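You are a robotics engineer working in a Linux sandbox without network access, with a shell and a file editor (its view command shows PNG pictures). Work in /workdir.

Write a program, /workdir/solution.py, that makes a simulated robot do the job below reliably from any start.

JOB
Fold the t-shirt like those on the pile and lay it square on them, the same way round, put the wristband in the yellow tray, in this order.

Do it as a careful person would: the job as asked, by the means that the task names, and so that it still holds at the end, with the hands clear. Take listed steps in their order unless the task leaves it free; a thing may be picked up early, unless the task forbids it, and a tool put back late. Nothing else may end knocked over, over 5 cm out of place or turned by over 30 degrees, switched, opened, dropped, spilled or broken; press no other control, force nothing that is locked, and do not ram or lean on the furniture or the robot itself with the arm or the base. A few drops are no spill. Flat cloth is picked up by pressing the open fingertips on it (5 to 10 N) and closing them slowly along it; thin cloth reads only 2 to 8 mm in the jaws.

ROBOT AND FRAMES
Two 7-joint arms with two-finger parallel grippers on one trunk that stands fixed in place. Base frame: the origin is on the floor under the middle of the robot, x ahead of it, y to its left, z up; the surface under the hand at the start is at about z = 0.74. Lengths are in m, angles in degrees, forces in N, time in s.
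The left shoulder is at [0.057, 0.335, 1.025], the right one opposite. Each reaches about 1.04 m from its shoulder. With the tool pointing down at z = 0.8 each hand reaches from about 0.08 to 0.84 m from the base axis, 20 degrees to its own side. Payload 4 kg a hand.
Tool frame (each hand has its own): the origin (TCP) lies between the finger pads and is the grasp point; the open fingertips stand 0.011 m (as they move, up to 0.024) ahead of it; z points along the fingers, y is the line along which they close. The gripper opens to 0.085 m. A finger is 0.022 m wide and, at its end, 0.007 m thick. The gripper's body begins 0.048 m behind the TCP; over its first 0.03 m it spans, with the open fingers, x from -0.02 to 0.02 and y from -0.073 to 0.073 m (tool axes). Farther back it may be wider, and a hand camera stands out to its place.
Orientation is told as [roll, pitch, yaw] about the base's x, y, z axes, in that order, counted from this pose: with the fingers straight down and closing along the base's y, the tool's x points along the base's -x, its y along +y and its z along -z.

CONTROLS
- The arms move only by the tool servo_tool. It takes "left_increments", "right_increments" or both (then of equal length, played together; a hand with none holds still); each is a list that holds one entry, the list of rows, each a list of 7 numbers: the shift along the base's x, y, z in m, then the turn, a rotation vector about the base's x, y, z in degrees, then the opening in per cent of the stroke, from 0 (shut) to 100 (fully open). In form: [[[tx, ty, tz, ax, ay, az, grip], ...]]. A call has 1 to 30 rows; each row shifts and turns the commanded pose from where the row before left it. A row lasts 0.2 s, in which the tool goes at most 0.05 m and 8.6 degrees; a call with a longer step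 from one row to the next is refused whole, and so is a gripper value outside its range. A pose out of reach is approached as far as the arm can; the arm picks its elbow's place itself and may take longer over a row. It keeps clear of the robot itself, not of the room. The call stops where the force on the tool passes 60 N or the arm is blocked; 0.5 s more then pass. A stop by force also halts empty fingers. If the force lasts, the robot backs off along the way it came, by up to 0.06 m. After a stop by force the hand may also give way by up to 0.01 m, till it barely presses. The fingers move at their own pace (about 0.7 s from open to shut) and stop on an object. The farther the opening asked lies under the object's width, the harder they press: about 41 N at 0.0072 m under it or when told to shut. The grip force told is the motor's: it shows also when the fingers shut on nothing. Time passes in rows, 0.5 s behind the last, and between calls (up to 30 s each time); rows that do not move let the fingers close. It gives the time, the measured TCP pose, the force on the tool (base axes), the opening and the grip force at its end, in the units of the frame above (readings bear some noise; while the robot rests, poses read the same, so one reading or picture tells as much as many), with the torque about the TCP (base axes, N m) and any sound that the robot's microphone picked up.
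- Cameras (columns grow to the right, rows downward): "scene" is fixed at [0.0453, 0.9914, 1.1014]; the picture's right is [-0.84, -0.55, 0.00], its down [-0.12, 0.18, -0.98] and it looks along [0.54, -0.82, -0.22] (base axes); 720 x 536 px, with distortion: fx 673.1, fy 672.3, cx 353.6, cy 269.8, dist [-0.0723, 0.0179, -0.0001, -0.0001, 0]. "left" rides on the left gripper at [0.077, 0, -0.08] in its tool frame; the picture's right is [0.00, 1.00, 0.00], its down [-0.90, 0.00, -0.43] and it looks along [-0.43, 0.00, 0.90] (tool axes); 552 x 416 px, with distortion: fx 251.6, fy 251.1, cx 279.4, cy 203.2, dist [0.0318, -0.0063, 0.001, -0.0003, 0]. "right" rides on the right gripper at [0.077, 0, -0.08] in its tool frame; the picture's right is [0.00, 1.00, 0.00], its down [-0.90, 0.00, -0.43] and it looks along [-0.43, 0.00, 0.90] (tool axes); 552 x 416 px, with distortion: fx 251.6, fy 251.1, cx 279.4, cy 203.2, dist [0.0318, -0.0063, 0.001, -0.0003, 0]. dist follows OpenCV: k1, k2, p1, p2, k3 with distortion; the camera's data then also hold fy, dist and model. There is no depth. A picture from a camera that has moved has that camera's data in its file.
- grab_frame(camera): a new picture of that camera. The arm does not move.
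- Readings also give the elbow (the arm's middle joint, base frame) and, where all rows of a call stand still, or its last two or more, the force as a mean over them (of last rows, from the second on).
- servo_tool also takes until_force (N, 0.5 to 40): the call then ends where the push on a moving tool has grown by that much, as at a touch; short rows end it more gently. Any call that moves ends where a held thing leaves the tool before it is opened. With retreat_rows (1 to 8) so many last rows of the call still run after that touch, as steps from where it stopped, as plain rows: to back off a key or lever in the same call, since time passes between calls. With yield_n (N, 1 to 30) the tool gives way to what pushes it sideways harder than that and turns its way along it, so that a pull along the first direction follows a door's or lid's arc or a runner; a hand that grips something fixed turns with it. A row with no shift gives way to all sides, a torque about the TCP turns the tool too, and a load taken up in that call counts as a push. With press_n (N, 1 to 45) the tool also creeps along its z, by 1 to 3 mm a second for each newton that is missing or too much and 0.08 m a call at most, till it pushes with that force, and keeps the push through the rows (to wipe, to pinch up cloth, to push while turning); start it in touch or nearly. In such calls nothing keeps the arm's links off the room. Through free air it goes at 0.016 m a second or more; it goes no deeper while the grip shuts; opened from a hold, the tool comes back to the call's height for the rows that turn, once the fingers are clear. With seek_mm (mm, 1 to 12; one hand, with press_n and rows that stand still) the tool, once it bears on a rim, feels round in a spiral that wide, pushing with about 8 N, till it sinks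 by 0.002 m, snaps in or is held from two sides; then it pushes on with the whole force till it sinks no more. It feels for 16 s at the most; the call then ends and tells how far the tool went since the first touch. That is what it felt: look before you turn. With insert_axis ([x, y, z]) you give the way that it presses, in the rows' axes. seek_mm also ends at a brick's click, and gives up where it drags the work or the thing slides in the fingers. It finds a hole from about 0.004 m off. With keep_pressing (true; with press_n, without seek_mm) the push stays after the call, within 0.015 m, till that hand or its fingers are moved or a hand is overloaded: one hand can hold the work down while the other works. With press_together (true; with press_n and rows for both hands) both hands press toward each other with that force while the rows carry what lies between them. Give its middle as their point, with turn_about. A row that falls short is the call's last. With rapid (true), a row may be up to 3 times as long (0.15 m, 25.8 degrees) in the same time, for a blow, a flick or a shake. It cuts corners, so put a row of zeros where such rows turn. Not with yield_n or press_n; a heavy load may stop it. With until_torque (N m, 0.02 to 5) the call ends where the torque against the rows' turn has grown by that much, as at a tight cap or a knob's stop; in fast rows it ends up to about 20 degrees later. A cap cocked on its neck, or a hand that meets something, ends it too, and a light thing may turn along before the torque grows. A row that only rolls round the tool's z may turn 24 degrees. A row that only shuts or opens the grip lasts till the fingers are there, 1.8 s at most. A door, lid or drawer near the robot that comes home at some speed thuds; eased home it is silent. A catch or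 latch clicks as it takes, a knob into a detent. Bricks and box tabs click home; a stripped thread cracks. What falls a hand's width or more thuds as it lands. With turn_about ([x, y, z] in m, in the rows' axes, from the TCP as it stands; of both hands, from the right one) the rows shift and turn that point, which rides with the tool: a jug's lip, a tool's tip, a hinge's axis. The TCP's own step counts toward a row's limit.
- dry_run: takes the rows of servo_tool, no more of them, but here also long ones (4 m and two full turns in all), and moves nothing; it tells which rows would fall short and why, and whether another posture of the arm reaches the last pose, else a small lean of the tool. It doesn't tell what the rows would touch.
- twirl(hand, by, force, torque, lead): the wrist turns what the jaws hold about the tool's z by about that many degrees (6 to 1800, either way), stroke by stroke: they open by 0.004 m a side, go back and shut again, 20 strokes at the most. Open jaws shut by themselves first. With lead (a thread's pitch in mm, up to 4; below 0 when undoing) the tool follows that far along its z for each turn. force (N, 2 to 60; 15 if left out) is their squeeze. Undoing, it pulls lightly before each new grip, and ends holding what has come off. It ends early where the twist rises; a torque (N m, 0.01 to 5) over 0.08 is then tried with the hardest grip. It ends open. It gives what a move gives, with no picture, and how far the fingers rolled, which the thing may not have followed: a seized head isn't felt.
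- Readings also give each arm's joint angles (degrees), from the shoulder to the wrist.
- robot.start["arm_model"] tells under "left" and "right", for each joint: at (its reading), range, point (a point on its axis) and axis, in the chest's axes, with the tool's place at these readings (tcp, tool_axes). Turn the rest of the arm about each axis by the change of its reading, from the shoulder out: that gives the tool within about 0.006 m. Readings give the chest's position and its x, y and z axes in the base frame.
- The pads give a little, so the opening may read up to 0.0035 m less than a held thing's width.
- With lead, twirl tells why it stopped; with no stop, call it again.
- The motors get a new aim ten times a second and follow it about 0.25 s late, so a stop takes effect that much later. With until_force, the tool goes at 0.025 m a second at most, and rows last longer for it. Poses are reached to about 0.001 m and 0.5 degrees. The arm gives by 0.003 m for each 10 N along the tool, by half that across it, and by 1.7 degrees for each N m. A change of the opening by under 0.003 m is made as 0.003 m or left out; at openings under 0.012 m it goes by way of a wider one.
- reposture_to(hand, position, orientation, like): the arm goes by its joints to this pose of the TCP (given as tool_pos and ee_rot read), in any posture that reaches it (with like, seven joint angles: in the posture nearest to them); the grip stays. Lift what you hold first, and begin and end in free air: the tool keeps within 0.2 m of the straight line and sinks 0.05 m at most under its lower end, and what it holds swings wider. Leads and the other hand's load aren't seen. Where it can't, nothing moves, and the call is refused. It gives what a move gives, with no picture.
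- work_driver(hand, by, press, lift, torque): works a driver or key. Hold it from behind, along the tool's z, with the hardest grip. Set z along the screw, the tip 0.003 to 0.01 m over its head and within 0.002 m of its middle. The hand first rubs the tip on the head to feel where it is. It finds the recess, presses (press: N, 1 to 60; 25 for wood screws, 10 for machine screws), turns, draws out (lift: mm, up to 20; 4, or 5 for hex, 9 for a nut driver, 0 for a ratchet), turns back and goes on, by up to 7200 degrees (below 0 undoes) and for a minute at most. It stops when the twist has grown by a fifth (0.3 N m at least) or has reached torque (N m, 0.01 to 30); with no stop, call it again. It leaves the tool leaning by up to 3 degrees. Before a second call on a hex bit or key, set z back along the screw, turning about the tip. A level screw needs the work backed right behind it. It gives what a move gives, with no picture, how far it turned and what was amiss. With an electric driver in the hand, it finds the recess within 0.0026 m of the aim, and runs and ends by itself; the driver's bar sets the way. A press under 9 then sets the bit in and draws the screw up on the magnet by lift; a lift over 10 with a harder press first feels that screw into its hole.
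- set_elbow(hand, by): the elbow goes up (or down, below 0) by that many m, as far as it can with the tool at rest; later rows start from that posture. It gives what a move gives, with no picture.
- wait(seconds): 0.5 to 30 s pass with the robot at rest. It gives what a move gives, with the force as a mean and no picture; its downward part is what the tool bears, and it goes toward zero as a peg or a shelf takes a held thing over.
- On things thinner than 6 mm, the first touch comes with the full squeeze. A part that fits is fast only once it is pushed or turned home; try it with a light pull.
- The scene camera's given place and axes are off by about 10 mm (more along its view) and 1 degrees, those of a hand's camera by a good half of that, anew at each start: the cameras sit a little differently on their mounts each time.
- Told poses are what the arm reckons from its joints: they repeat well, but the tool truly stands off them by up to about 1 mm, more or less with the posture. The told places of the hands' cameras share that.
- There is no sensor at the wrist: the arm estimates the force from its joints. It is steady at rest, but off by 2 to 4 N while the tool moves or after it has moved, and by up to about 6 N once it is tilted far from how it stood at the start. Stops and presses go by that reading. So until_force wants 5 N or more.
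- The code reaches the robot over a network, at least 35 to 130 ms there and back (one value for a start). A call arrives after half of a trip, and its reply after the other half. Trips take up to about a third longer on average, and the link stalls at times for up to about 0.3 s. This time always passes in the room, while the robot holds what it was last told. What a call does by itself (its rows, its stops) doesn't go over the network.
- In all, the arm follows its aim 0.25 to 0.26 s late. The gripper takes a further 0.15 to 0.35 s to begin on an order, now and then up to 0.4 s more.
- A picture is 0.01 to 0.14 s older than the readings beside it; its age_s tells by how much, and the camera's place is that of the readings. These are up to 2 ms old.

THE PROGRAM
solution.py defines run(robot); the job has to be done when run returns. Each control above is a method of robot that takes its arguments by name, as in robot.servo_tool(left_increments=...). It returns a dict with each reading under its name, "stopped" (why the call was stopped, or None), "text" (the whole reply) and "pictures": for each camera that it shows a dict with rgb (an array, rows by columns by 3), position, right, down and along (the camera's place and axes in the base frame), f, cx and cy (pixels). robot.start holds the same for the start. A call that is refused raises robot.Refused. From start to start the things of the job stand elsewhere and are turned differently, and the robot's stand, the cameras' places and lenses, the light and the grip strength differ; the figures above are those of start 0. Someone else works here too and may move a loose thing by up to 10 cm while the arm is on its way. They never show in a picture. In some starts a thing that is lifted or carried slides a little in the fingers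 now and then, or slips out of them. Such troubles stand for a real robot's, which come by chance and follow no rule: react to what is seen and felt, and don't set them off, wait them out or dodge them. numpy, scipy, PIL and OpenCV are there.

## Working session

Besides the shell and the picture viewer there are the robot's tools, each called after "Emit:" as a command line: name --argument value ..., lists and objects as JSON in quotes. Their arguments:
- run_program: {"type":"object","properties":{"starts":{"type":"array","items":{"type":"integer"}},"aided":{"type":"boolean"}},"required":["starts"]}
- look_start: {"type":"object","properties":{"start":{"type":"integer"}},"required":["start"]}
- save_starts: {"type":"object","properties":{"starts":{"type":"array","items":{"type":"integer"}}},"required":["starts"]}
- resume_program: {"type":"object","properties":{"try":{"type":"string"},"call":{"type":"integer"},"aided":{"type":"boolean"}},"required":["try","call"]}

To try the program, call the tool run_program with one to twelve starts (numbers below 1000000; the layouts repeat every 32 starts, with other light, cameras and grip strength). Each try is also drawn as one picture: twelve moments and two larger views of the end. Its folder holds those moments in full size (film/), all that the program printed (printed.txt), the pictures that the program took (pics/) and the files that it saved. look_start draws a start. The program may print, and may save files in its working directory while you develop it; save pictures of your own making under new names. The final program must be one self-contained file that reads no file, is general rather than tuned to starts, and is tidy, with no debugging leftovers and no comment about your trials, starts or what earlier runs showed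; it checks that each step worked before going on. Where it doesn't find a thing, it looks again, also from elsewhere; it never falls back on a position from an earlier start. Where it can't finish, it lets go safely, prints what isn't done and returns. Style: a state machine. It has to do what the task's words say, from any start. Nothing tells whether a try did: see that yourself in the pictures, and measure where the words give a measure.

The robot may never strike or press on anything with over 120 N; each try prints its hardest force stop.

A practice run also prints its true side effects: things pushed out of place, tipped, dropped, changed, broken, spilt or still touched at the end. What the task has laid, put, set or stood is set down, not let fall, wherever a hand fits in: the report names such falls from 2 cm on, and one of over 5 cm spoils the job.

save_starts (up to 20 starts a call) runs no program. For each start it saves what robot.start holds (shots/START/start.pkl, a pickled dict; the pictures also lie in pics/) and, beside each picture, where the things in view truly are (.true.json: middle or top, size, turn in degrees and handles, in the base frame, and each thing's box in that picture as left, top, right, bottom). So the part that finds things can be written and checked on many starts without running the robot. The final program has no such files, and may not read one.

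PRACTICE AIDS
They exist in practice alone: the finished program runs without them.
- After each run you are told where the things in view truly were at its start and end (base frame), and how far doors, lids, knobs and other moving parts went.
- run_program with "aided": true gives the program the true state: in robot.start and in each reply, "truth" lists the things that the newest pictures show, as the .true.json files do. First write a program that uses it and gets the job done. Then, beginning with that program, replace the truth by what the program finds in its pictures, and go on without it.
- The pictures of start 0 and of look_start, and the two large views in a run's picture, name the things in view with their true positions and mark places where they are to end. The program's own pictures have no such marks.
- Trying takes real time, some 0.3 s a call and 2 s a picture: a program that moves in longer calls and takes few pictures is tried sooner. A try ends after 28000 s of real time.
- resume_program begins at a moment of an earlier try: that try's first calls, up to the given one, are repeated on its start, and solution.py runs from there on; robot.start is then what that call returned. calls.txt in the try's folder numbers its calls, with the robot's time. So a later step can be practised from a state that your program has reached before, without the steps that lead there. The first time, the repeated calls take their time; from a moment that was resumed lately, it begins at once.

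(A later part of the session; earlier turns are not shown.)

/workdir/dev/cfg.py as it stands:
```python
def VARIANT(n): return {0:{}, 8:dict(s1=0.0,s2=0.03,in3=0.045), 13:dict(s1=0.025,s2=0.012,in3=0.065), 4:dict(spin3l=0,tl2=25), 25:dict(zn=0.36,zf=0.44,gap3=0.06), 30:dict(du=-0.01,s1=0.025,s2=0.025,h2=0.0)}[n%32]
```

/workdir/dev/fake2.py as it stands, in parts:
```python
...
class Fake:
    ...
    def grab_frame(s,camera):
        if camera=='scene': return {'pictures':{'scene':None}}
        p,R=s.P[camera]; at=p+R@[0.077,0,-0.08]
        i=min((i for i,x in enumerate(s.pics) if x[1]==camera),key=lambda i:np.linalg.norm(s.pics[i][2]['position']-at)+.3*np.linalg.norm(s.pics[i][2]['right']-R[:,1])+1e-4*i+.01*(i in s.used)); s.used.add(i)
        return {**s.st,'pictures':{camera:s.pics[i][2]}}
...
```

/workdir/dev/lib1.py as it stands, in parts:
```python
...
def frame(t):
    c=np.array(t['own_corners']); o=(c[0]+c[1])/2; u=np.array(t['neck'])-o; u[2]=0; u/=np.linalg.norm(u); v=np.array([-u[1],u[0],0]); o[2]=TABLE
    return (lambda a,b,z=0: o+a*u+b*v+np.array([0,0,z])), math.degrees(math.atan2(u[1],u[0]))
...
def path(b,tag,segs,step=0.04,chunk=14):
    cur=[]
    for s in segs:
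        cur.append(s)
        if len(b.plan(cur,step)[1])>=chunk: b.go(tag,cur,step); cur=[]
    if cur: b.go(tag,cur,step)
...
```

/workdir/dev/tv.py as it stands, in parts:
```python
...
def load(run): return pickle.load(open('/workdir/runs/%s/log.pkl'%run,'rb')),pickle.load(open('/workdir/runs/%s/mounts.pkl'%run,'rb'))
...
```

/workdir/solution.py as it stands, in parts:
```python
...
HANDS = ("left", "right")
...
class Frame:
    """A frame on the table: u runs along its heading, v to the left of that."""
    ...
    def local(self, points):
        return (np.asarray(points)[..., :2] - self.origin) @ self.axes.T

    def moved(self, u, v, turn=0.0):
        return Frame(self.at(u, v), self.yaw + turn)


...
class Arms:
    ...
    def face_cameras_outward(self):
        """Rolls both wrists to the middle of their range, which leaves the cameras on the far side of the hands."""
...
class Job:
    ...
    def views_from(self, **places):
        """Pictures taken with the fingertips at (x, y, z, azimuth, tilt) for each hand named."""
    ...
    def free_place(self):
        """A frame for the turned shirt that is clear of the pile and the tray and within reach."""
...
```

```bash
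cd /workdir && cat > dev/kin.py <<'E'
import pickle,numpy as np
from scipy.spatial.transform import Rotation as Rot
M=pickle.load(open('/workdir/shots/0/start.pkl','rb'))['arm_model']; CH=np.array([0,0,1.0247])
def rod(a,t):
    K=np.array([[0,-a[2],a[1]],[a[2],0,-a[0]],[-a[1],a[0],0]]); return np.eye(3)+np.sin(t)*K+(1-np.cos(t))*K@K
A={h:(np.array(M[h]['at']),np.array(M[h]['point'])+CH,np.array(M[h]['axis'])/np.linalg.norm(M[h]['axis'],axis=1)[:,None],np.array(M[h]['tcp'])+CH,np.array(M[h]['tool_axes']).T,np.array(M[h]['range'])) for h in('left','right')}
def fk(h,q):
    at,P,X,tcp,T,_=A[h]; R=np.eye(3); t=np.zeros(3); ps=[];xs=[]
    for i in range(7):
        p=R@P[i]+t; x=R@X[i]; ps.append(p); xs.append(x)
        Q=rod(x,np.radians(q[i]-at[i])); R=Q@R; t=Q@(t-p)+p
    return R@tcp+t,R@T,np.array(ps),np.array(xs)
def ik(h,q,p,R,W=None,it=12,null=None):
    q=np.array(q,float); lim=A[h][5]
    for _ in range(it):
        c,C,ps,xs=fk(h,q); e=np.r_[p-c,Rot.from_matrix(R@C.T).as_rotvec()*0.3]
        if np.linalg.norm(e)<2e-4: break
        J=np.vstack([np.cross(xs,c-ps).T,xs.T*0.3]); w=np.ones(7) if W is None else W
        d=w*(J.T@np.linalg.solve((J*w)@J.T+1e-5*np.eye(6),e)); d*=min(1,0.1/np.abs(d).max())
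        q=np.clip(q+np.degrees(d),lim[:,0],lim[:,1])
    return q,np.linalg.norm(e)
def swivel(h,q):
    c,C,ps,xs=fk(h,q); s,e,w=ps[1],ps[3],ps[5]; a=(w-s)/np.linalg.norm(w-s); up=np.array([0,0,1.])-a*a[2]; up/=np.linalg.norm(up)
    side=np.cross(up,a)*(1 if h=='left' else -1); return np.degrees(np.arctan2((e-s)@side,(e-s)@up))   # + = outward
def links(h,q):
    c,C,ps,xs=fk(h,q); cam=c+C@[0.077,0,-0.08]
    return {'upper':(ps[1],ps[3],.048),'fore':(ps[3],ps[5],.045),'wrist':(ps[5],c-.08*C[:,2],.045),'cam':(cam,cam-.03*C[:,2],.03),'fing':(c-.06*C[:,2],c,.025)}
def seg(a,b,c,d):
    t=np.linspace(0,1,25)[:,None]; P=a+t*(b-a); s=np.clip((P-c)@(d-c)/((d-c)@(d-c)),0,1)[:,None]; return np.linalg.norm(P-c-s*(d-c),axis=1).min()
def clear(ql,qr):
    L,R=links('left',ql),links('right',qr)
    return min((round(seg(*l[:2],*r[:2])-l[2]-r[2],3),a,b) for a,l in L.items() for b,r in R.items())
if __name__=='__main__':
    import sys
    D=np.diag([-1.,1,-1])
    for run in sys.argv[1:]:
        L=pickle.load(open('/workdir/runs/%s/log.pkl'%run,'rb')); prev=None
        for i,(t,r) in enumerate(L):
            if 'left_joint angles' not in r or r.get('pictures') and i: continue
            out=[]
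            for h in('left','right'):
                q=r[h+'_joint angles']; s='%5.0f'%swivel(h,q)
                if prev:
                    q0=prev[h+'_joint angles']; a,Ra,_,_=fk(h,q0); b,Rb,_,_=fk(h,q); v=Rot.from_matrix(Rb@Ra.T).as_rotvec()
                    for f in np.linspace(0,1,21)[1:]: q0,_=ik(h,q0,a+f*(b-a),Rot.from_rotvec(f*v).as_matrix()@Ra)
                    s+='(%4.0f)'%swivel(h,q0)
                out.append(s)
            print(i,t[:4],*out,clear(r['left_joint angles'],r['right_joint angles']),'MEET' if 'meet' in r.get('text','') else ''); prev=r
E
python3 dev/kin.py 012_start30; python3 dev/kin.py 012_start0 012_start13 012_start4 012_start25 | grep MEET
```

```text
0 star    19    34 (np.float64(0.277), 'wrist', 'wrist') 
1 surv    -5( 120)     7(   8) (np.float64(0.276), 'fore', 'fore') 
2 surv   -19( -19)    -3(  -3) (np.float64(0.562), 'upper', 'upper') 
5 surv    -9(  -9)    11(  11) (np.float64(0.358), 'fore', 'fore') 
8 surv     5(   4)    -2(  -2) (np.float64(0.361), 'fore', 'fore') 
11 surv     4(   4)    -7(  -7) (np.float64(0.574), 'upper', 'upper') 
13 turn    14(  14)   -21( -24) (np.float64(-0.003), 'fore', 'upper') 
14 turn    14(  14)   -21( -21) (np.float64(0.015), 'fore', 'upper') 
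15 turn    13(  14)   -21( -20) (np.float64(0.028), 'wrist', 'upper') 
16 turn     5(   7)   -24( -24) (np.float64(0.226), 'wrist', 'upper') 
17 turn    12(  11)   -20( -22) (np.float64(0.196), 'cam', 'fore') 
18 turn     7(   7)   -20( -20) (np.float64(0.184), 'cam', 'fore') 
19 turn    -3(  -2)    -4(  -4) (np.float64(0.19), 'fore', 'fore') 
22 turn    14(  15)   -25( -26) (np.float64(0.189), 'fore', 'fore') 
25 tuck    10(  10)   -42( -43) (np.float64(0.041), 'fore', 'upper') 
26 tuck     9(  10)   -42( -41) (np.float64(0.021), 'fore', 'upper') 
27 tuck    12(  16)   -20( -21) (np.float64(0.026), 'wrist', 'upper') 
28 tuck    29(  28)   -45( -47) (np.float64(0.122), 'wrist', 'fore') 
29 tuck    30(  29)   -43( -44) (np.float64(0.13), 'wrist', 'fore') 
30 tuck    15(  13)     4(   4) (np.float64(0.189), 'fore', 'fore') 
33 tuck    43(  43)   -32( -31) (np.float64(0.189), 'fore', 'fore') 
36 stac    43(  43)   -17( -17) (np.float64(0.489), 'fore', 'upper') 
38 stac    69(  69)   -33( -40) (np.float64(0.072), 'cam', 'wrist') 
39 stac    68(  68)   -34( -33) (np.float64(0.07), 'cam', 'wrist') 
40 stac    74(  74)   -38( -39) (np.float64(0.076), 'cam', 'wrist') 
41 stac    71(  71)   -37( -37) (np.float64(0.101), 'cam', 'wrist') 
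42 stac    61(  59)   -38( -38) (np.float64(0.136), 'fing', 'wrist') 
43 stac    46(  51)     1( -20) (np.float64(0.128), 'wrist', 'upper') 
44 stac    45(  46)    -2(  -2) (np.float64(0.095), 'wrist', 'upper') 
45 stac    60(  60)    -1(  -1) (np.float64(0.144), 'fing', 'fing') 
46 stac    32(  32)    -1(  -1) (np.float64(0.571), 'upper', 'upper') 
48 stac    32(  32)     1(   2) (np.float64(0.572), 'upper', 'upper') 
30 tuck     4(   5)   -38( -38) (np.float64(0.032), 'fore', 'upper') MEET
25 tuck    27(  26)   -34( -34) (np.float64(0.016), 'fore', 'upper') MEET
30 tuck     7(   7)   -39( -39) (np.float64(0.029), 'fore', 'upper') MEET
15 turn    18(  18)   -37( -39) (np.float64(0.024), 'wrist', 'upper') MEET
```

```bash
cd /workdir && cat > dev/wrap.py <<'E'
import os, pickle, time, traceback
def start_no(): return int(os.getcwd().split('start')[-1].split('_')[0])
def freeze(o):
    if type(o).__name__ in('Frame','FlatShirt','Pile','TurnedShirt','Tray'): return ('__obj__',type(o).__name__,{k:freeze(v) for k,v in vars(o).items()})
    return o
def thaw(o):
    if isinstance(o,tuple) and len(o)==3 and isinstance(o[0],str) and o[0]=='__obj__':
        x=object.__new__(globals()[o[1]]); vars(x).update({k:thaw(v) for k,v in o[2].items()}); return x
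    return o
class Spy:
    """logs calls"""
    def __init__(s,robot):
        s.r=robot; s.Refused=robot.Refused; s.log=[]; s.f=open('trace.txt','w'); s.t0=time.time(); s.start=robot.start
        s.log.append(('start',s.start)); s.tag=''; s.calls=0
    def say(s,*a): print(*a,file=s.f,flush=True)
    def __getattr__(s,name):
        def call(**kw):
            r=dict(getattr(s.r,name)(**kw)); s.calls+=1
            if name=='servo_tool' and SNAP and all(0.001<r[h+'_opening']<0.015 for h in HANDS):
                r['snaps']={c:s.r.grab_frame(camera=c)['pictures'][c] for c in SNAP}; s.calls+=len(SNAP)
            r['calls']=s.calls
            s.log.append((s.tag,r))
            if name in('servo_tool','reposture_to'):
                n=len([v for k,v in kw.items() if 'incr' in k][0][0]) if name=='servo_tool' else -1
                s.say('#%d/%d %s n=%d t=%.1f wall=%.0f'%(len(s.log)-1,s.calls,s.tag,n,r.get('time_s',-1),time.time()-s.t0),r.get('stopped') or '',' | '.join(l for l in r['text'].split('\n') if ':' not in l[:34] and 'joints allow' not in l))
                for h in HANDS:
                    if h+'_increments' in kw or kw.get('hand')==h: s.say('    ',h[0],r[h+'_tool_pos'],'F',r[h+'_force'],'o',r[h+'_opening'],np.round(r.get(h+'_joint angles')).astype(int))
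            return r
        return call
    def save(s): pickle.dump(s.log,open('log.pkl','wb'))
def show(spy,job):
    np.set_printoptions(precision=3,suppress=True,linewidth=200)
    s=getattr(job,'shirt',None); out=[]
    if spy.tag=='survey': out=[job.flat.frame.origin,'%.1f'%math.degrees(job.flat.frame.yaw),'L %.3f'%job.flat.length]
    elif spy.tag in('turn_over','tuck_side') and hasattr(s,'emblem'):
        out=[s.frame.origin,'%.1f'%math.degrees(s.frame.yaw),'hem %.3f'%s.hem,'L',np.array([s.left@[1,u] for u in(.05,.65)]),'R',np.array([s.right@[1,u] for u in(.05,.65)])]
    elif spy.tag=='stack' and hasattr(job,'stacked'):
        p,q=job.pile,job.stacked; P=p.frame.local(q.outline)
        out=['u',np.array([P[:,0].min(),P[:,0].max()-p.length]),'v',np.array([P[:,1].min()+p.width/2,P[:,1].max()-p.width/2]),'emblem',None if q.emblem is None else p.frame.local(q.emblem)-p.frame.local(p.emblem)]
    spy.say('==',spy.tag,'call',spy.calls,*out)
    if spy.tag!='survey': print(spy.tag,*out)
    pickle.dump({k:freeze(v) for k,v in vars(job).items() if k not in('robot','arms')},open('state_%s.pkl'%spy.tag,'wb'))
def next_ticket():
    for i in range(99):
        try: os.mkdir('/workdir/dev/tickets/%d'%i); return i
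        except FileExistsError: pass
def run(robot):
    spy=Spy(robot); V=dict(QUEUE[next_ticket()] if QUEUE else VARIANT(start_no())); state=V.pop('state',None); steps=V.pop('steps',STEPS); K.update(V); spy.say(V,state)
    job=Job(spy)
    if state: vars(job).update({k:thaw(v) for k,v in pickle.load(open('/workdir/runs/%s/state_%s.pkl'%state,'rb')).items()})
    try:
        for name in steps:
            spy.tag=name
            try: (globals()[name](job) if name in globals() else getattr(job,name)())
            except Setback as e:
                print(name,'SETBACK',e); spy.say('SETBACK',e); break
            finally: pickle.dump(job.mounts,open('mounts.pkl','wb'))
            show(spy,job)
    except Exception: spy.say(traceback.format_exc()); print(traceback.format_exc()[-400:])
    finally: spy.save()
SNAP=('scene',); QUEUE=None; STEPS=('survey','turn_over','tuck_side','stack')
def VARIANT(n): return {}
E
cat > dev/build.sh <<'E'
#!/bin/bash
# build.sh [cfg.py]: with a cfg the dev wrapper is added
cd /workdir; rm -rf dev/tickets; mkdir dev/tickets
if [ -n "$1" ]; then cat src/[a-e]_*.py dev/wrap.py "$1" > solution.py; else cat src/*.py > solution.py; fi
python3 -m py_compile solution.py && rm -rf __pycache__
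E
dev/build.sh dev/cfg.py
python3 - <<'E'
import pickle,runpy,os
for run in('012_start8','012_start30','012_start0','012_start4','012_start13'):
    L=pickle.load(open('/workdir/runs/%s/log.pkl'%run,'rb')); q=[r for t,r in L[1:]]
    class R:
        class Refused(Exception): pass
        start=L[0][1]
        def __getattr__(s,n):
            def f(**k):
                r=q.pop(0); s.last=r; return r
            return f
    os.makedirs('/tmp/rb/'+run,exist_ok=True); os.chdir('/tmp/rb/'+run)
    G=runpy.run_path('/workdir/solution.py'); G['run'].__globals__['SNAP']=(); G['run'](R())
    os.system('cp state_*.pkl /workdir/runs/%s/'%run)
    print(run,[(t,r['calls']) for (t,r),(t2,_) in zip(L[1:],L[2:]) if t!=t2])
E
```

```text
turn_over [ 0.161 -0.036] 1.0 hem 0.002 L [0.247 0.255] R [-0.118 -0.148]
tuck_side [ 0.156 -0.02 ] 1.0 hem 0.007 L [0.131 0.137] R [-0.129 -0.15 ]
stack u [-0.01   0.016] v [-0.018  0.062] emblem [0.001 0.008]
012_start8 [('survey', 12), ('turn_over', 28), ('tuck_side', 45)]
turn_over [ 0.208 -0.029] 1.0 hem 0.014 L [0.246 0.261] R [-0.145 -0.129]
tuck_side [ 0.215 -0.018] 0.1 hem 0.001 L [0.143 0.138] R [-0.142 -0.142]
stack u [-0.003  0.005] v [-0.021  0.053] emblem [-0.007  0.001]
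012_start30 [('survey', 12), ('turn_over', 28), ('tuck_side', 42)]
turn_over [ 0.218 -0.045] -0.2 hem 0.010 L [0.247 0.259] R [-0.128 -0.138]
tuck_side SETBACK a move ended early: out of reach
012_start0 [('survey', 12), ('turn_over', 31)]
turn_over [ 0.224 -0.051] 1.8 hem 0.014 L [0.248 0.26 ] R [-0.131 -0.156]
tuck_side SETBACK a move ended early: out of reach
012_start4 [('survey', 12), ('turn_over', 31)]
turn_over [ 0.263 -0.117] -0.2 hem 0.027 L [0.248 0.259] R [-0.128 -0.144]
tuck_side SETBACK a move ended early: out of reach
012_start13 [('survey', 12), ('turn_over', 28)]
```

```bash
cd /workdir && cat > dev/ksim.py <<'E'
"""ksim.py [-v] layouts...: kinematic run of solution.py (dev build) with made-up perception"""
import sys,os,json,glob,pickle,runpy,math,numpy as np
sys.path.insert(0,'/workdir/dev'); from kin import *
D=np.diag([-1.,1,-1]); H=('left','right')
def truth(n):
    T={}
    for f in glob.glob('/workdir/shots/%d/**/*.true.json'%n,recursive=True):
        j=json.load(open(f))
        for t in (j if isinstance(j,list) else j.get('things',j.get('truth',[]))): T.setdefault(t['name'],[]).append(t)
    return T
class Sim:
    class Refused(Exception): pass
    def __init__(s,n,verbose):
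        s.start=pickle.load(open('/workdir/shots/%d/start.pkl'%n,'rb')); s.st={k:v for k,v in s.start.items() if k!='pictures'}; s.v=verbose
        s.P={h:(np.array(s.st[h+'_tool_pos']),Rot.from_euler('xyz',s.st[h+'_ee_rot'],degrees=True).as_matrix()@D) for h in H}
        s.q={h:ik(h,s.st[h+'_joint angles'],*s.P[h])[0] for h in H}; s.t=0; s.tag=''; s.stats={}; s.o={h:.085 for h in H}
    def note(s):
        S=s.stats.setdefault(s.tag,dict(clear=(9,),lim=(999,),err=0,j6=999))
        c=clear(s.q['left'],s.q['right']); S['clear']=min(S['clear'],c); s.cmin=min(s.cmin,c)
        for h in H:
            m=np.minimum(s.q[h]-A[h][5][:,0],A[h][5][:,1]-s.q[h]); S['lim']=min(S['lim'],(round(m.min()),h[0]+str(m.argmin()+1))); S['j6']=min(S['j6'],s.q[h][5])
        return S
    def reply(s,what):
        for h in H:
            p,R=s.P[h]; s.st[h+'_tool_pos']=list(p); s.st[h+'_ee_rot']=list(Rot.from_matrix(R@D).as_euler('xyz',degrees=True)); s.st[h+'_joint angles']=list(s.q[h]); s.st[h+'_opening']=max(s.o[h],0.008); s.st[h+'_force']=[0,0,0]
        s.st.update(time_s=s.t,text='',stopped=None)
        if s.v and (s.v=='-v' or s.tag[:4] in s.v): print(s.tag[:4],what,*['%s %s sw%d |'%(np.round(s.P[h][0],2),np.round(s.q[h]).astype(int),swivel(h,s.q[h])) for h in H],*s.cmin)
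        return dict(s.st)
    def servo_tool(s,left_increments=None,right_increments=None,**kw):
        rows={h:r[0] for h,r in zip(H,(left_increments,right_increments)) if r}; n=len(list(rows.values())[0]); assert n<=30; s.cmin=(9,)
        for i in range(n):
            e=0
            for h in rows:
                w=rows[h][i]; p,R=s.P[h]; assert np.linalg.norm(w[:3])<=0.05 and np.linalg.norm(w[3:6])<=8.6 and 0<=w[6]<=100,w
                s.P[h]=p+w[:3],Rot.from_rotvec(w[3:6],degrees=True).as_matrix()@R; s.q[h],x=ik(h,s.q[h],*s.P[h],it=25); e=max(e,x); s.o[h]=w[6]*.00085
            S=s.note(); S['err']=max(S['err'],e)
        s.t+=n*.2+.6; return s.reply('%2d'%n)
    def reposture_to(s,hand,position,orientation,like):
        p,R=np.array(position),Rot.from_euler('xyz',orientation,degrees=True).as_matrix()@D; q=np.array(like,float); s.cmin=(9,)
        for _ in range(12): q,e=ik(hand,q+.5*(np.array(like)-q),p,R,it=60)
        q0=s.q[hand]; s.t+=1+np.abs(q-q0).max()/40
        for f in np.linspace(0,1,8): s.q[hand]=q0+f*(q-q0); s.note()
        s.P[hand]=p,R; return s.reply('RP')
    def grab_frame(s,camera): return {**s.st,'pictures':{camera:None}}
LAY=pickle.load(open('/workdir/dev/layouts.pkl','rb')) if os.path.exists('/workdir/dev/layouts.pkl') else None
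def run(G,n,verbose,V={}):
    g=G['Job'].survey.__globals__; Frame=g['Frame']; sim=Sim(n,verbose); lay=LAY[n]; g['K'].update(V)
    class O: pass
    g['View']=lambda *a:None
    job=G['Job'](sim)
    def pile(*a):
        o=O(); o.frame=Frame(lay['pile'],math.radians(lay['pile_yaw'])).moved(-.181,0); o.length=.356; o.width=.275
        o.outline=np.array([o.frame.at(u,v)[:2] for u in(0,.356) for v in(-.1375,.1375)]); return o
    def look_pile(m): job.views_from(right=(m[0]-0.075,m[1],1.2,0,10)); return pile()
    def look_shirt(y):
        e=job.pile.frame.origin[0]
        for x,t in((e+.12,10),(e+.38,20)): job.views_from(left=(x,y+.14,1.17,0,t),right=(x,y-.14,1.17,0,t))
        o=O(); o.frame=job.free_place().moved(-.02,0); o.hem=.005; o.left=np.array([.14,0]); o.right=np.array([-.14,0]); return o
    job.look_at_pile=look_pile; job.look_at_shirt=look_shirt
    def survey():
        job.arms.face_cameras_outward(); job.views_from(left=(0.5,0.5,1.15,90,10),right=(0.5,-0.45,1.15,-90,10))
        for x,t in((.66,20),(.34,10)): job.views_from(left=(x,.3,1.17,0,t),right=(x,-.15,1.17,0,t))
        job.pile=look_pile(lay['pile']); f=job.flat=O(); f.frame=Frame(lay['hem'],math.radians(lay['yaw'])); f.length=.702; f.width=.498; f.sleeve_tip=np.array([.535,.37]); job.tray=np.array(lay['tray']); job.band=np.array(lay['band'])
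    job.survey=survey
    for name in G['STEPS']:
        sim.tag=name
        try: getattr(job,name)()
        except G['Setback'] as e: print(n,name,e)
    return sim
if __name__=='__main__':
    a=sys.argv[1:]; verbose=a.pop(0) if a and a[0][0]=='-' else None; V=eval('dict(%s)'%a.pop(0)) if a and '=' in a[0] else {}
    G=runpy.run_path('/workdir/solution.py')
    for n in map(int,a) if a else range(32):
        sim=run(G,n,verbose,V)
        print('%2d t%3.0f'%(n,sim.t),' | '.join('%s %.2f %s-%s lim %d%s j6 %d%s'%(t[:4],S['clear'][0],S['clear'][1][0],S['clear'][2][0],*S['lim'],S['j6'],' ERR %.3f'%S['err'] if S['err']>.002 else '') for t,S in sim.stats.items()))
E
ls shots/0 shots/0/pics; python3 -c "
import json;print(json.dumps(json.load(open('/workdir/shots/0/pics/000_scene.true.json')))[:1500])"
```

```text
shots/0:
pics
start.pkl

shots/0/pics:
000_left.json
000_left.png
000_left.true.json
000_right.json
000_right.png
000_right.true.json
000_scene.json
000_scene.png
000_scene.true.json
{"time_s": 0.0, "things": [{"name": "blue antistatic t-shirt", "centre": [0.6, 0.02, 0.742], "corners": [[0.773, 0.392, 0.742], [0.233, 0.269, 0.741], [0.233, -0.229, 0.742], [0.773, -0.352, 0.742]], "top_z": 0.746, "own_corners": [[0.233, -0.229, 0.742], [0.233, 0.269, 0.741], [0.783, 0.382, 0.742], [0.782, -0.342, 0.741]], "lies_open": 1.0, "neck": [0.913, 0.02, 0.742], "box": [144, 279, 631, 444]}, {"name": "wristband", "centre": [0.669, 0.464, 0.75], "size": [0.054, 0.058, 0.02], "yaw": -173.0, "tilt": 0, "foot_top_z": [0.74, 0.76], "box": [133, 395, 179, 431]}, {"name": "yellow tray", "top": [0.695, -0.46, 0.744], "size": [0.138, 0.098], "yaw": -90.0}, {"name": "folded blue t-shirt", "centre": [0.427, -0.516, 0.769], "size": [0.286, 0.372, 0.02], "yaw": -89.0, "tilt": 0, "foot_top_z":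 [0.76, 0.779], "box": [480, 254, 657, 298]}, {"name": "yellow tray", "centre": [0.695, -0.46, 0.752], "size": [0.15, 0.11, 0.024], "yaw": -90.0, "tilt": 0, "foot_top_z": [0.74, 0.764], "box": [414, 259, 480, 284]}]}
```

```bash
cd /workdir && python3 - <<'E'
import json,glob,pickle,numpy as np,math
LAY={}
for n in range(32):
    T=[t for f in glob.glob('shots/%d/pics/*.true.json'%n) for t in json.load(open(f))['things']]
    sh=[t for t in T if 'own_corners' in t][0]; c=np.array(sh['own_corners'])[:,:2]; neck=np.array(sh['neck'][:2]); d=c[2]-c[3]; yaw=math.atan2(-d[0],d[1]); hem=neck-.68*np.array([math.cos(yaw),math.sin(yaw)])
    p=max([t for t in T if t['name'].startswith('folded')],key=lambda t:t['centre'][2]); tr=[t for t in T if 'tray' in t['name']]; b=[t for t in T if t['name']=='wristband']
    LAY[n]=dict(hem=hem,yaw=math.degrees(yaw),pile=p['centre'][:2],pile_yaw=p['yaw']+90,tray=(tr[0].get('top') or tr[0]['centre'])[:2],band=b[0]['centre'][:2] if b else [0.711,0.605])
    L=LAY[n]; print(n,np.round(hem,2),'%.0f'%L['yaw'],L['pile'],L['pile_yaw'],L['tray'],L['band'],p['centre'][2])
pickle.dump(LAY,open('dev/layouts.pkl','wb'))
E
python3 dev/ksim.py 0 4 8 13 25 30
```

```text
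0 [0.23 0.02] -0 [0.427, -0.516] 1.0 [0.695, -0.46] [0.669, 0.464] 0.769
1 [0.18 0.02] -0 [0.377, -0.516] 1.0 [0.645, -0.46] [0.692, 0.493] 0.769Traceback (most recent call last):
  File "<stdin>", line 6, in <module>
ValueError: max() iterable argument is empty
Traceback (most recent call last):
  File "/workdir/dev/ksim.py", line 74, in <module>
    sim=run(G,n,verbose,V)
  File "/workdir/dev/ksim.py", line 47, in run
    g=G['Job'].survey.__globals__; Frame=g['Frame']; sim=Sim(n,verbose); lay=LAY[n]; g['K'].update(V)
                                                                             ~~~^^^
TypeError: 'NoneType' object is not subscriptable
```

```bash
cd /workdir && python3 - <<'E'
import json,glob,pickle,numpy as np,math
LAY={}
for n in range(32):
    T=[t for f in glob.glob('shots/%d/pics/*.true.json'%n) for t in json.load(open(f))['things']]
    sh=[t for t in T if 'own_corners' in t][0]; c=np.array(sh['own_corners'])[:,:2]; neck=np.array(sh['neck'][:2]); d=c[2]-c[3]; yaw=math.atan2(-d[0],d[1]); hem=neck-.68*np.array([math.cos(yaw),math.sin(yaw)])
    ps=[t for t in T if t['name'].startswith('folded')]; tr=[t for t in T if 'tray' in t['name']]; b=[t for t in T if t['name']=='wristband']
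    tray=(tr[0].get('top') or tr[0]['centre'])[:2] if tr else [round(hem[0]+.462,3),round(sh['centre'][1]-.48,3)]
    p=max(ps,key=lambda t:t['centre'][2]) if ps else dict(centre=[round(tray[0]-.27,3),round(tray[1]-.06,3),0],yaw=-89)
    LAY[n]=dict(hem=hem,yaw=math.degrees(yaw),pile=p['centre'][:2],pile_yaw=p['yaw']+90,tray=tray,band=b[0]['centre'][:2] if b else [0.711,0.605])
    L=LAY[n]; print(n,np.round(hem,2),'%.0f'%L['yaw'],L['pile'],L['pile_yaw'],L['tray'],L['band'],'' if p['centre'][2]==.769 else '?')
pickle.dump(LAY,open('dev/layouts.pkl','wb'))
E
python3 dev/ksim.py 0 4 8 13 25 30
```

```text
0 [0.23 0.02] -0 [0.427, -0.516] 1.0 [0.695, -0.46] [0.669, 0.464] 
1 [0.18 0.02] -0 [0.377, -0.516] 1.0 [0.645, -0.46] [0.692, 0.493] 
2 [0.21 0.01] 2 [0.375, -0.57] 1 [0.645, -0.51] [0.463, 0.432] ?
3 [0.28 0.02] -0 [0.477, -0.516] 1.0 [0.745, -0.46] [0.627, 0.593] 
4 [0.19 0.17] -2 [0.429, -0.406] 3.0 [0.695, -0.36] [0.468, 0.57] 
5 [0.2  0.05] -1 [0.377, -0.516] 1.0 [0.645, -0.46] [0.722, 0.492] 
6 [ 0.28 -0.03] -0 [0.477, -0.568] 3.0 [0.745, -0.51] [0.684, 0.442] 
7 [0.18 0.02] -0 [0.377, -0.516] 1.0 [0.645, -0.46] [0.648, 0.568] 
8 [0.18 0.02] -0 [0.373, -0.467] 1.0 [0.645, -0.46] [0.589, 0.403] 
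9 [0.24 0.22] -2 [0.427, -0.366] 1.0 [0.695, -0.31] [0.617, 0.583] 
10 [0.21 0.15] 0 [0.375, -0.42] 1 [0.645, -0.36] [0.593, 0.582] ?
11 [0.23 0.14] 2 [0.427, -0.416] 1.0 [0.695, -0.36] [0.683, 0.649] 
12 [0.23 0.17] -0 [0.426, -0.344] 1.0 [0.695, -0.31] [0.617, 0.714] 
13 [0.3  0.08] -3 [0.476, -0.484] 3.0 [0.745, -0.46] [0.66, 0.443] 
14 [0.18 0.02] -0 [0.375, -0.52] 1 [0.645, -0.46] [0.623, 0.513] ?
15 [0.24 0.17] -2 [0.427, -0.416] 1.0 [0.695, -0.36] [0.648, 0.542] 
16 [0.18 0.02] -0 [0.375, -0.502] 1.0 [0.645, -0.46] [0.423, 0.474] 
17 [0.2  0.13] -3 [0.42, -0.442] 1.0 [0.695, -0.41] [0.691, 0.598] 
18 [0.18 0.07] -0 [0.377, -0.466] 1.0 [0.645, -0.41] [0.525, 0.483] 
19 [0.18 0.07] -0 [0.377, -0.466] 1.0 [0.645, -0.41] [0.491, 0.467] 
20 [0.19 0.1 ] 1 [0.37, -0.45] 1.0 [0.645, -0.41] [0.466, 0.486] 
21 [ 0.23 -0.03] -0 [0.425, -0.57] 1 [0.695, -0.51] [0.619, 0.416] ?
22 [0.23 0.07] -0 [0.427, -0.466] 1.0 [0.695, -0.41] [0.585, 0.475] 
23 [0.18 0.02] -0 [0.377, -0.516] 1.0 [0.645, -0.46] [0.508, 0.504] 
24 [0.23 0.07] -0 [0.426, -0.479] 3.0 [0.695, -0.41] [0.561, 0.468] 
25 [0.17 0.19] 2 [0.377, -0.366] 1.0 [0.645, -0.31] [0.711, 0.605] 
26 [0.23 0.13] 1 [0.423, -0.452] 1.0 [0.695, -0.41] [0.683, 0.621] 
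27 [0.18 0.07] -0 [0.369, -0.451] 1.0 [0.645, -0.41] [0.666, 0.534] 
28 [0.21 0.08] -1 [0.377, -0.516] 1.0 [0.645, -0.46] [0.682, 0.465] 
29 [0.22 0.2 ] -1 [0.425, -0.42] 1 [0.695, -0.36] [0.629, 0.682] ?
30 [ 0.23 -0.03] -0 [0.423, -0.58] 1.0 [0.695, -0.51] [0.627, 0.408] 
31 [0.28 0.07] -0 [0.475, -0.449] 3.0 [0.745, -0.41] [0.657, 0.443] 
 0 t 86 surv 0.36 f-f lim 18l6 j6 72 | turn -0.00 f-u lim 8l4 j6 20 | tuck 0.01 w-u lim 8l4 j6 5 | stac 0.07 c-w lim 1r6 j6 2
 4 t 89 surv 0.17 c-c lim 17l6 j6 74 | turn 0.04 w-u lim 13l4 j6 21 | tuck -0.02 w-u lim 8l4 j6 3 | stac 0.07 c-w lim 5r6 j6 -19
 8 t 85 surv 0.28 c-c lim 19l6 j6 70 | turn 0.02 f-u lim 8l4 j6 28 | tuck 0.05 w-u lim 8l4 j6 12 | stac 0.06 w-u lim 2r6 j6 -9
13 t 80 surv 0.17 c-c lim 19l6 j6 69 | turn 0.01 w-u lim 11l4 j6 9 | tuck -0.01 w-u lim 8l4 j6 -15 | stac 0.07 c-w lim 3r6 j6 21
25 t 88 surv 0.27 u-f lim 13r6 j6 71 | turn 0.00 w-u lim 8l4 j6 26 | tuck -0.01 w-u lim 8l4 j6 12 | stac 0.07 c-w lim 8r4 j6 -21
30 t 83 surv 0.15 c-c lim 18r6 j6 70 | turn -0.02 f-u lim 8l4 j6 20 | tuck 0.03 w-u lim 8l4 j6 6 | stac 0.07 c-w lim 1r6 j6 21
```

```bash
cd /workdir && python3 - <<'E'
import sys; sys.path.insert(0,'dev')
from kin import *
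R=np.diag([1.,-1,-1])
for h,p in(('left',[.5,.25,1.1245]),('right',[.5,-.25,1.1245])):
    for j3 in (0,-20,-40,-60,-80,-100):
        like=np.array([j3*.5,30,j3,70,0,90,0.]); q=like.copy()
        for _ in range(20):
            q[2]=j3; q,e=ik(h,q,np.array(p),R,W=np.array([1,1,1e-4,1,1,1,1]),it=60)
        print(h,np.round(q).astype(int).tolist(),round(swivel(h,q)),e)
E
```

```text
left [10, 18, 0, 70, 0, 92, -10] 1 2.651195176995587e-06
left [-3, 20, -20, 69, 7, 92, -16] 9 3.0341429053621515e-06
left [-14, 23, -40, 69, 14, 93, -23] 20 1.0322557977325418e-05
left [-23, 28, -60, 68, 24, 96, -31] 33 2.2842626378004673e-05
left [-28, 37, -80, 68, 37, 102, -41] 51 6.402881983898276e-05
left [-27, 48, -100, 68, 51, 112, -52] 74 0.00014441370664407298
right [10, 18, 0, 70, 0, 92, -10] 1 2.6502198588262335e-06
right [-3, 20, -20, 69, 7, 92, -16] 9 3.0210204711518033e-06
right [-14, 23, -40, 69, 14, 93, -23] 20 1.0321520318386663e-05
right [-23, 28, -60, 68, 24, 96, -31] 33 2.2843600665033132e-05
right [-28, 37, -80, 68, 37, 102, -41] 51 6.395942350900104e-05
right [-27, 48, -100, 68, 51, 112, -52] 74 0.00014469924078515576
```

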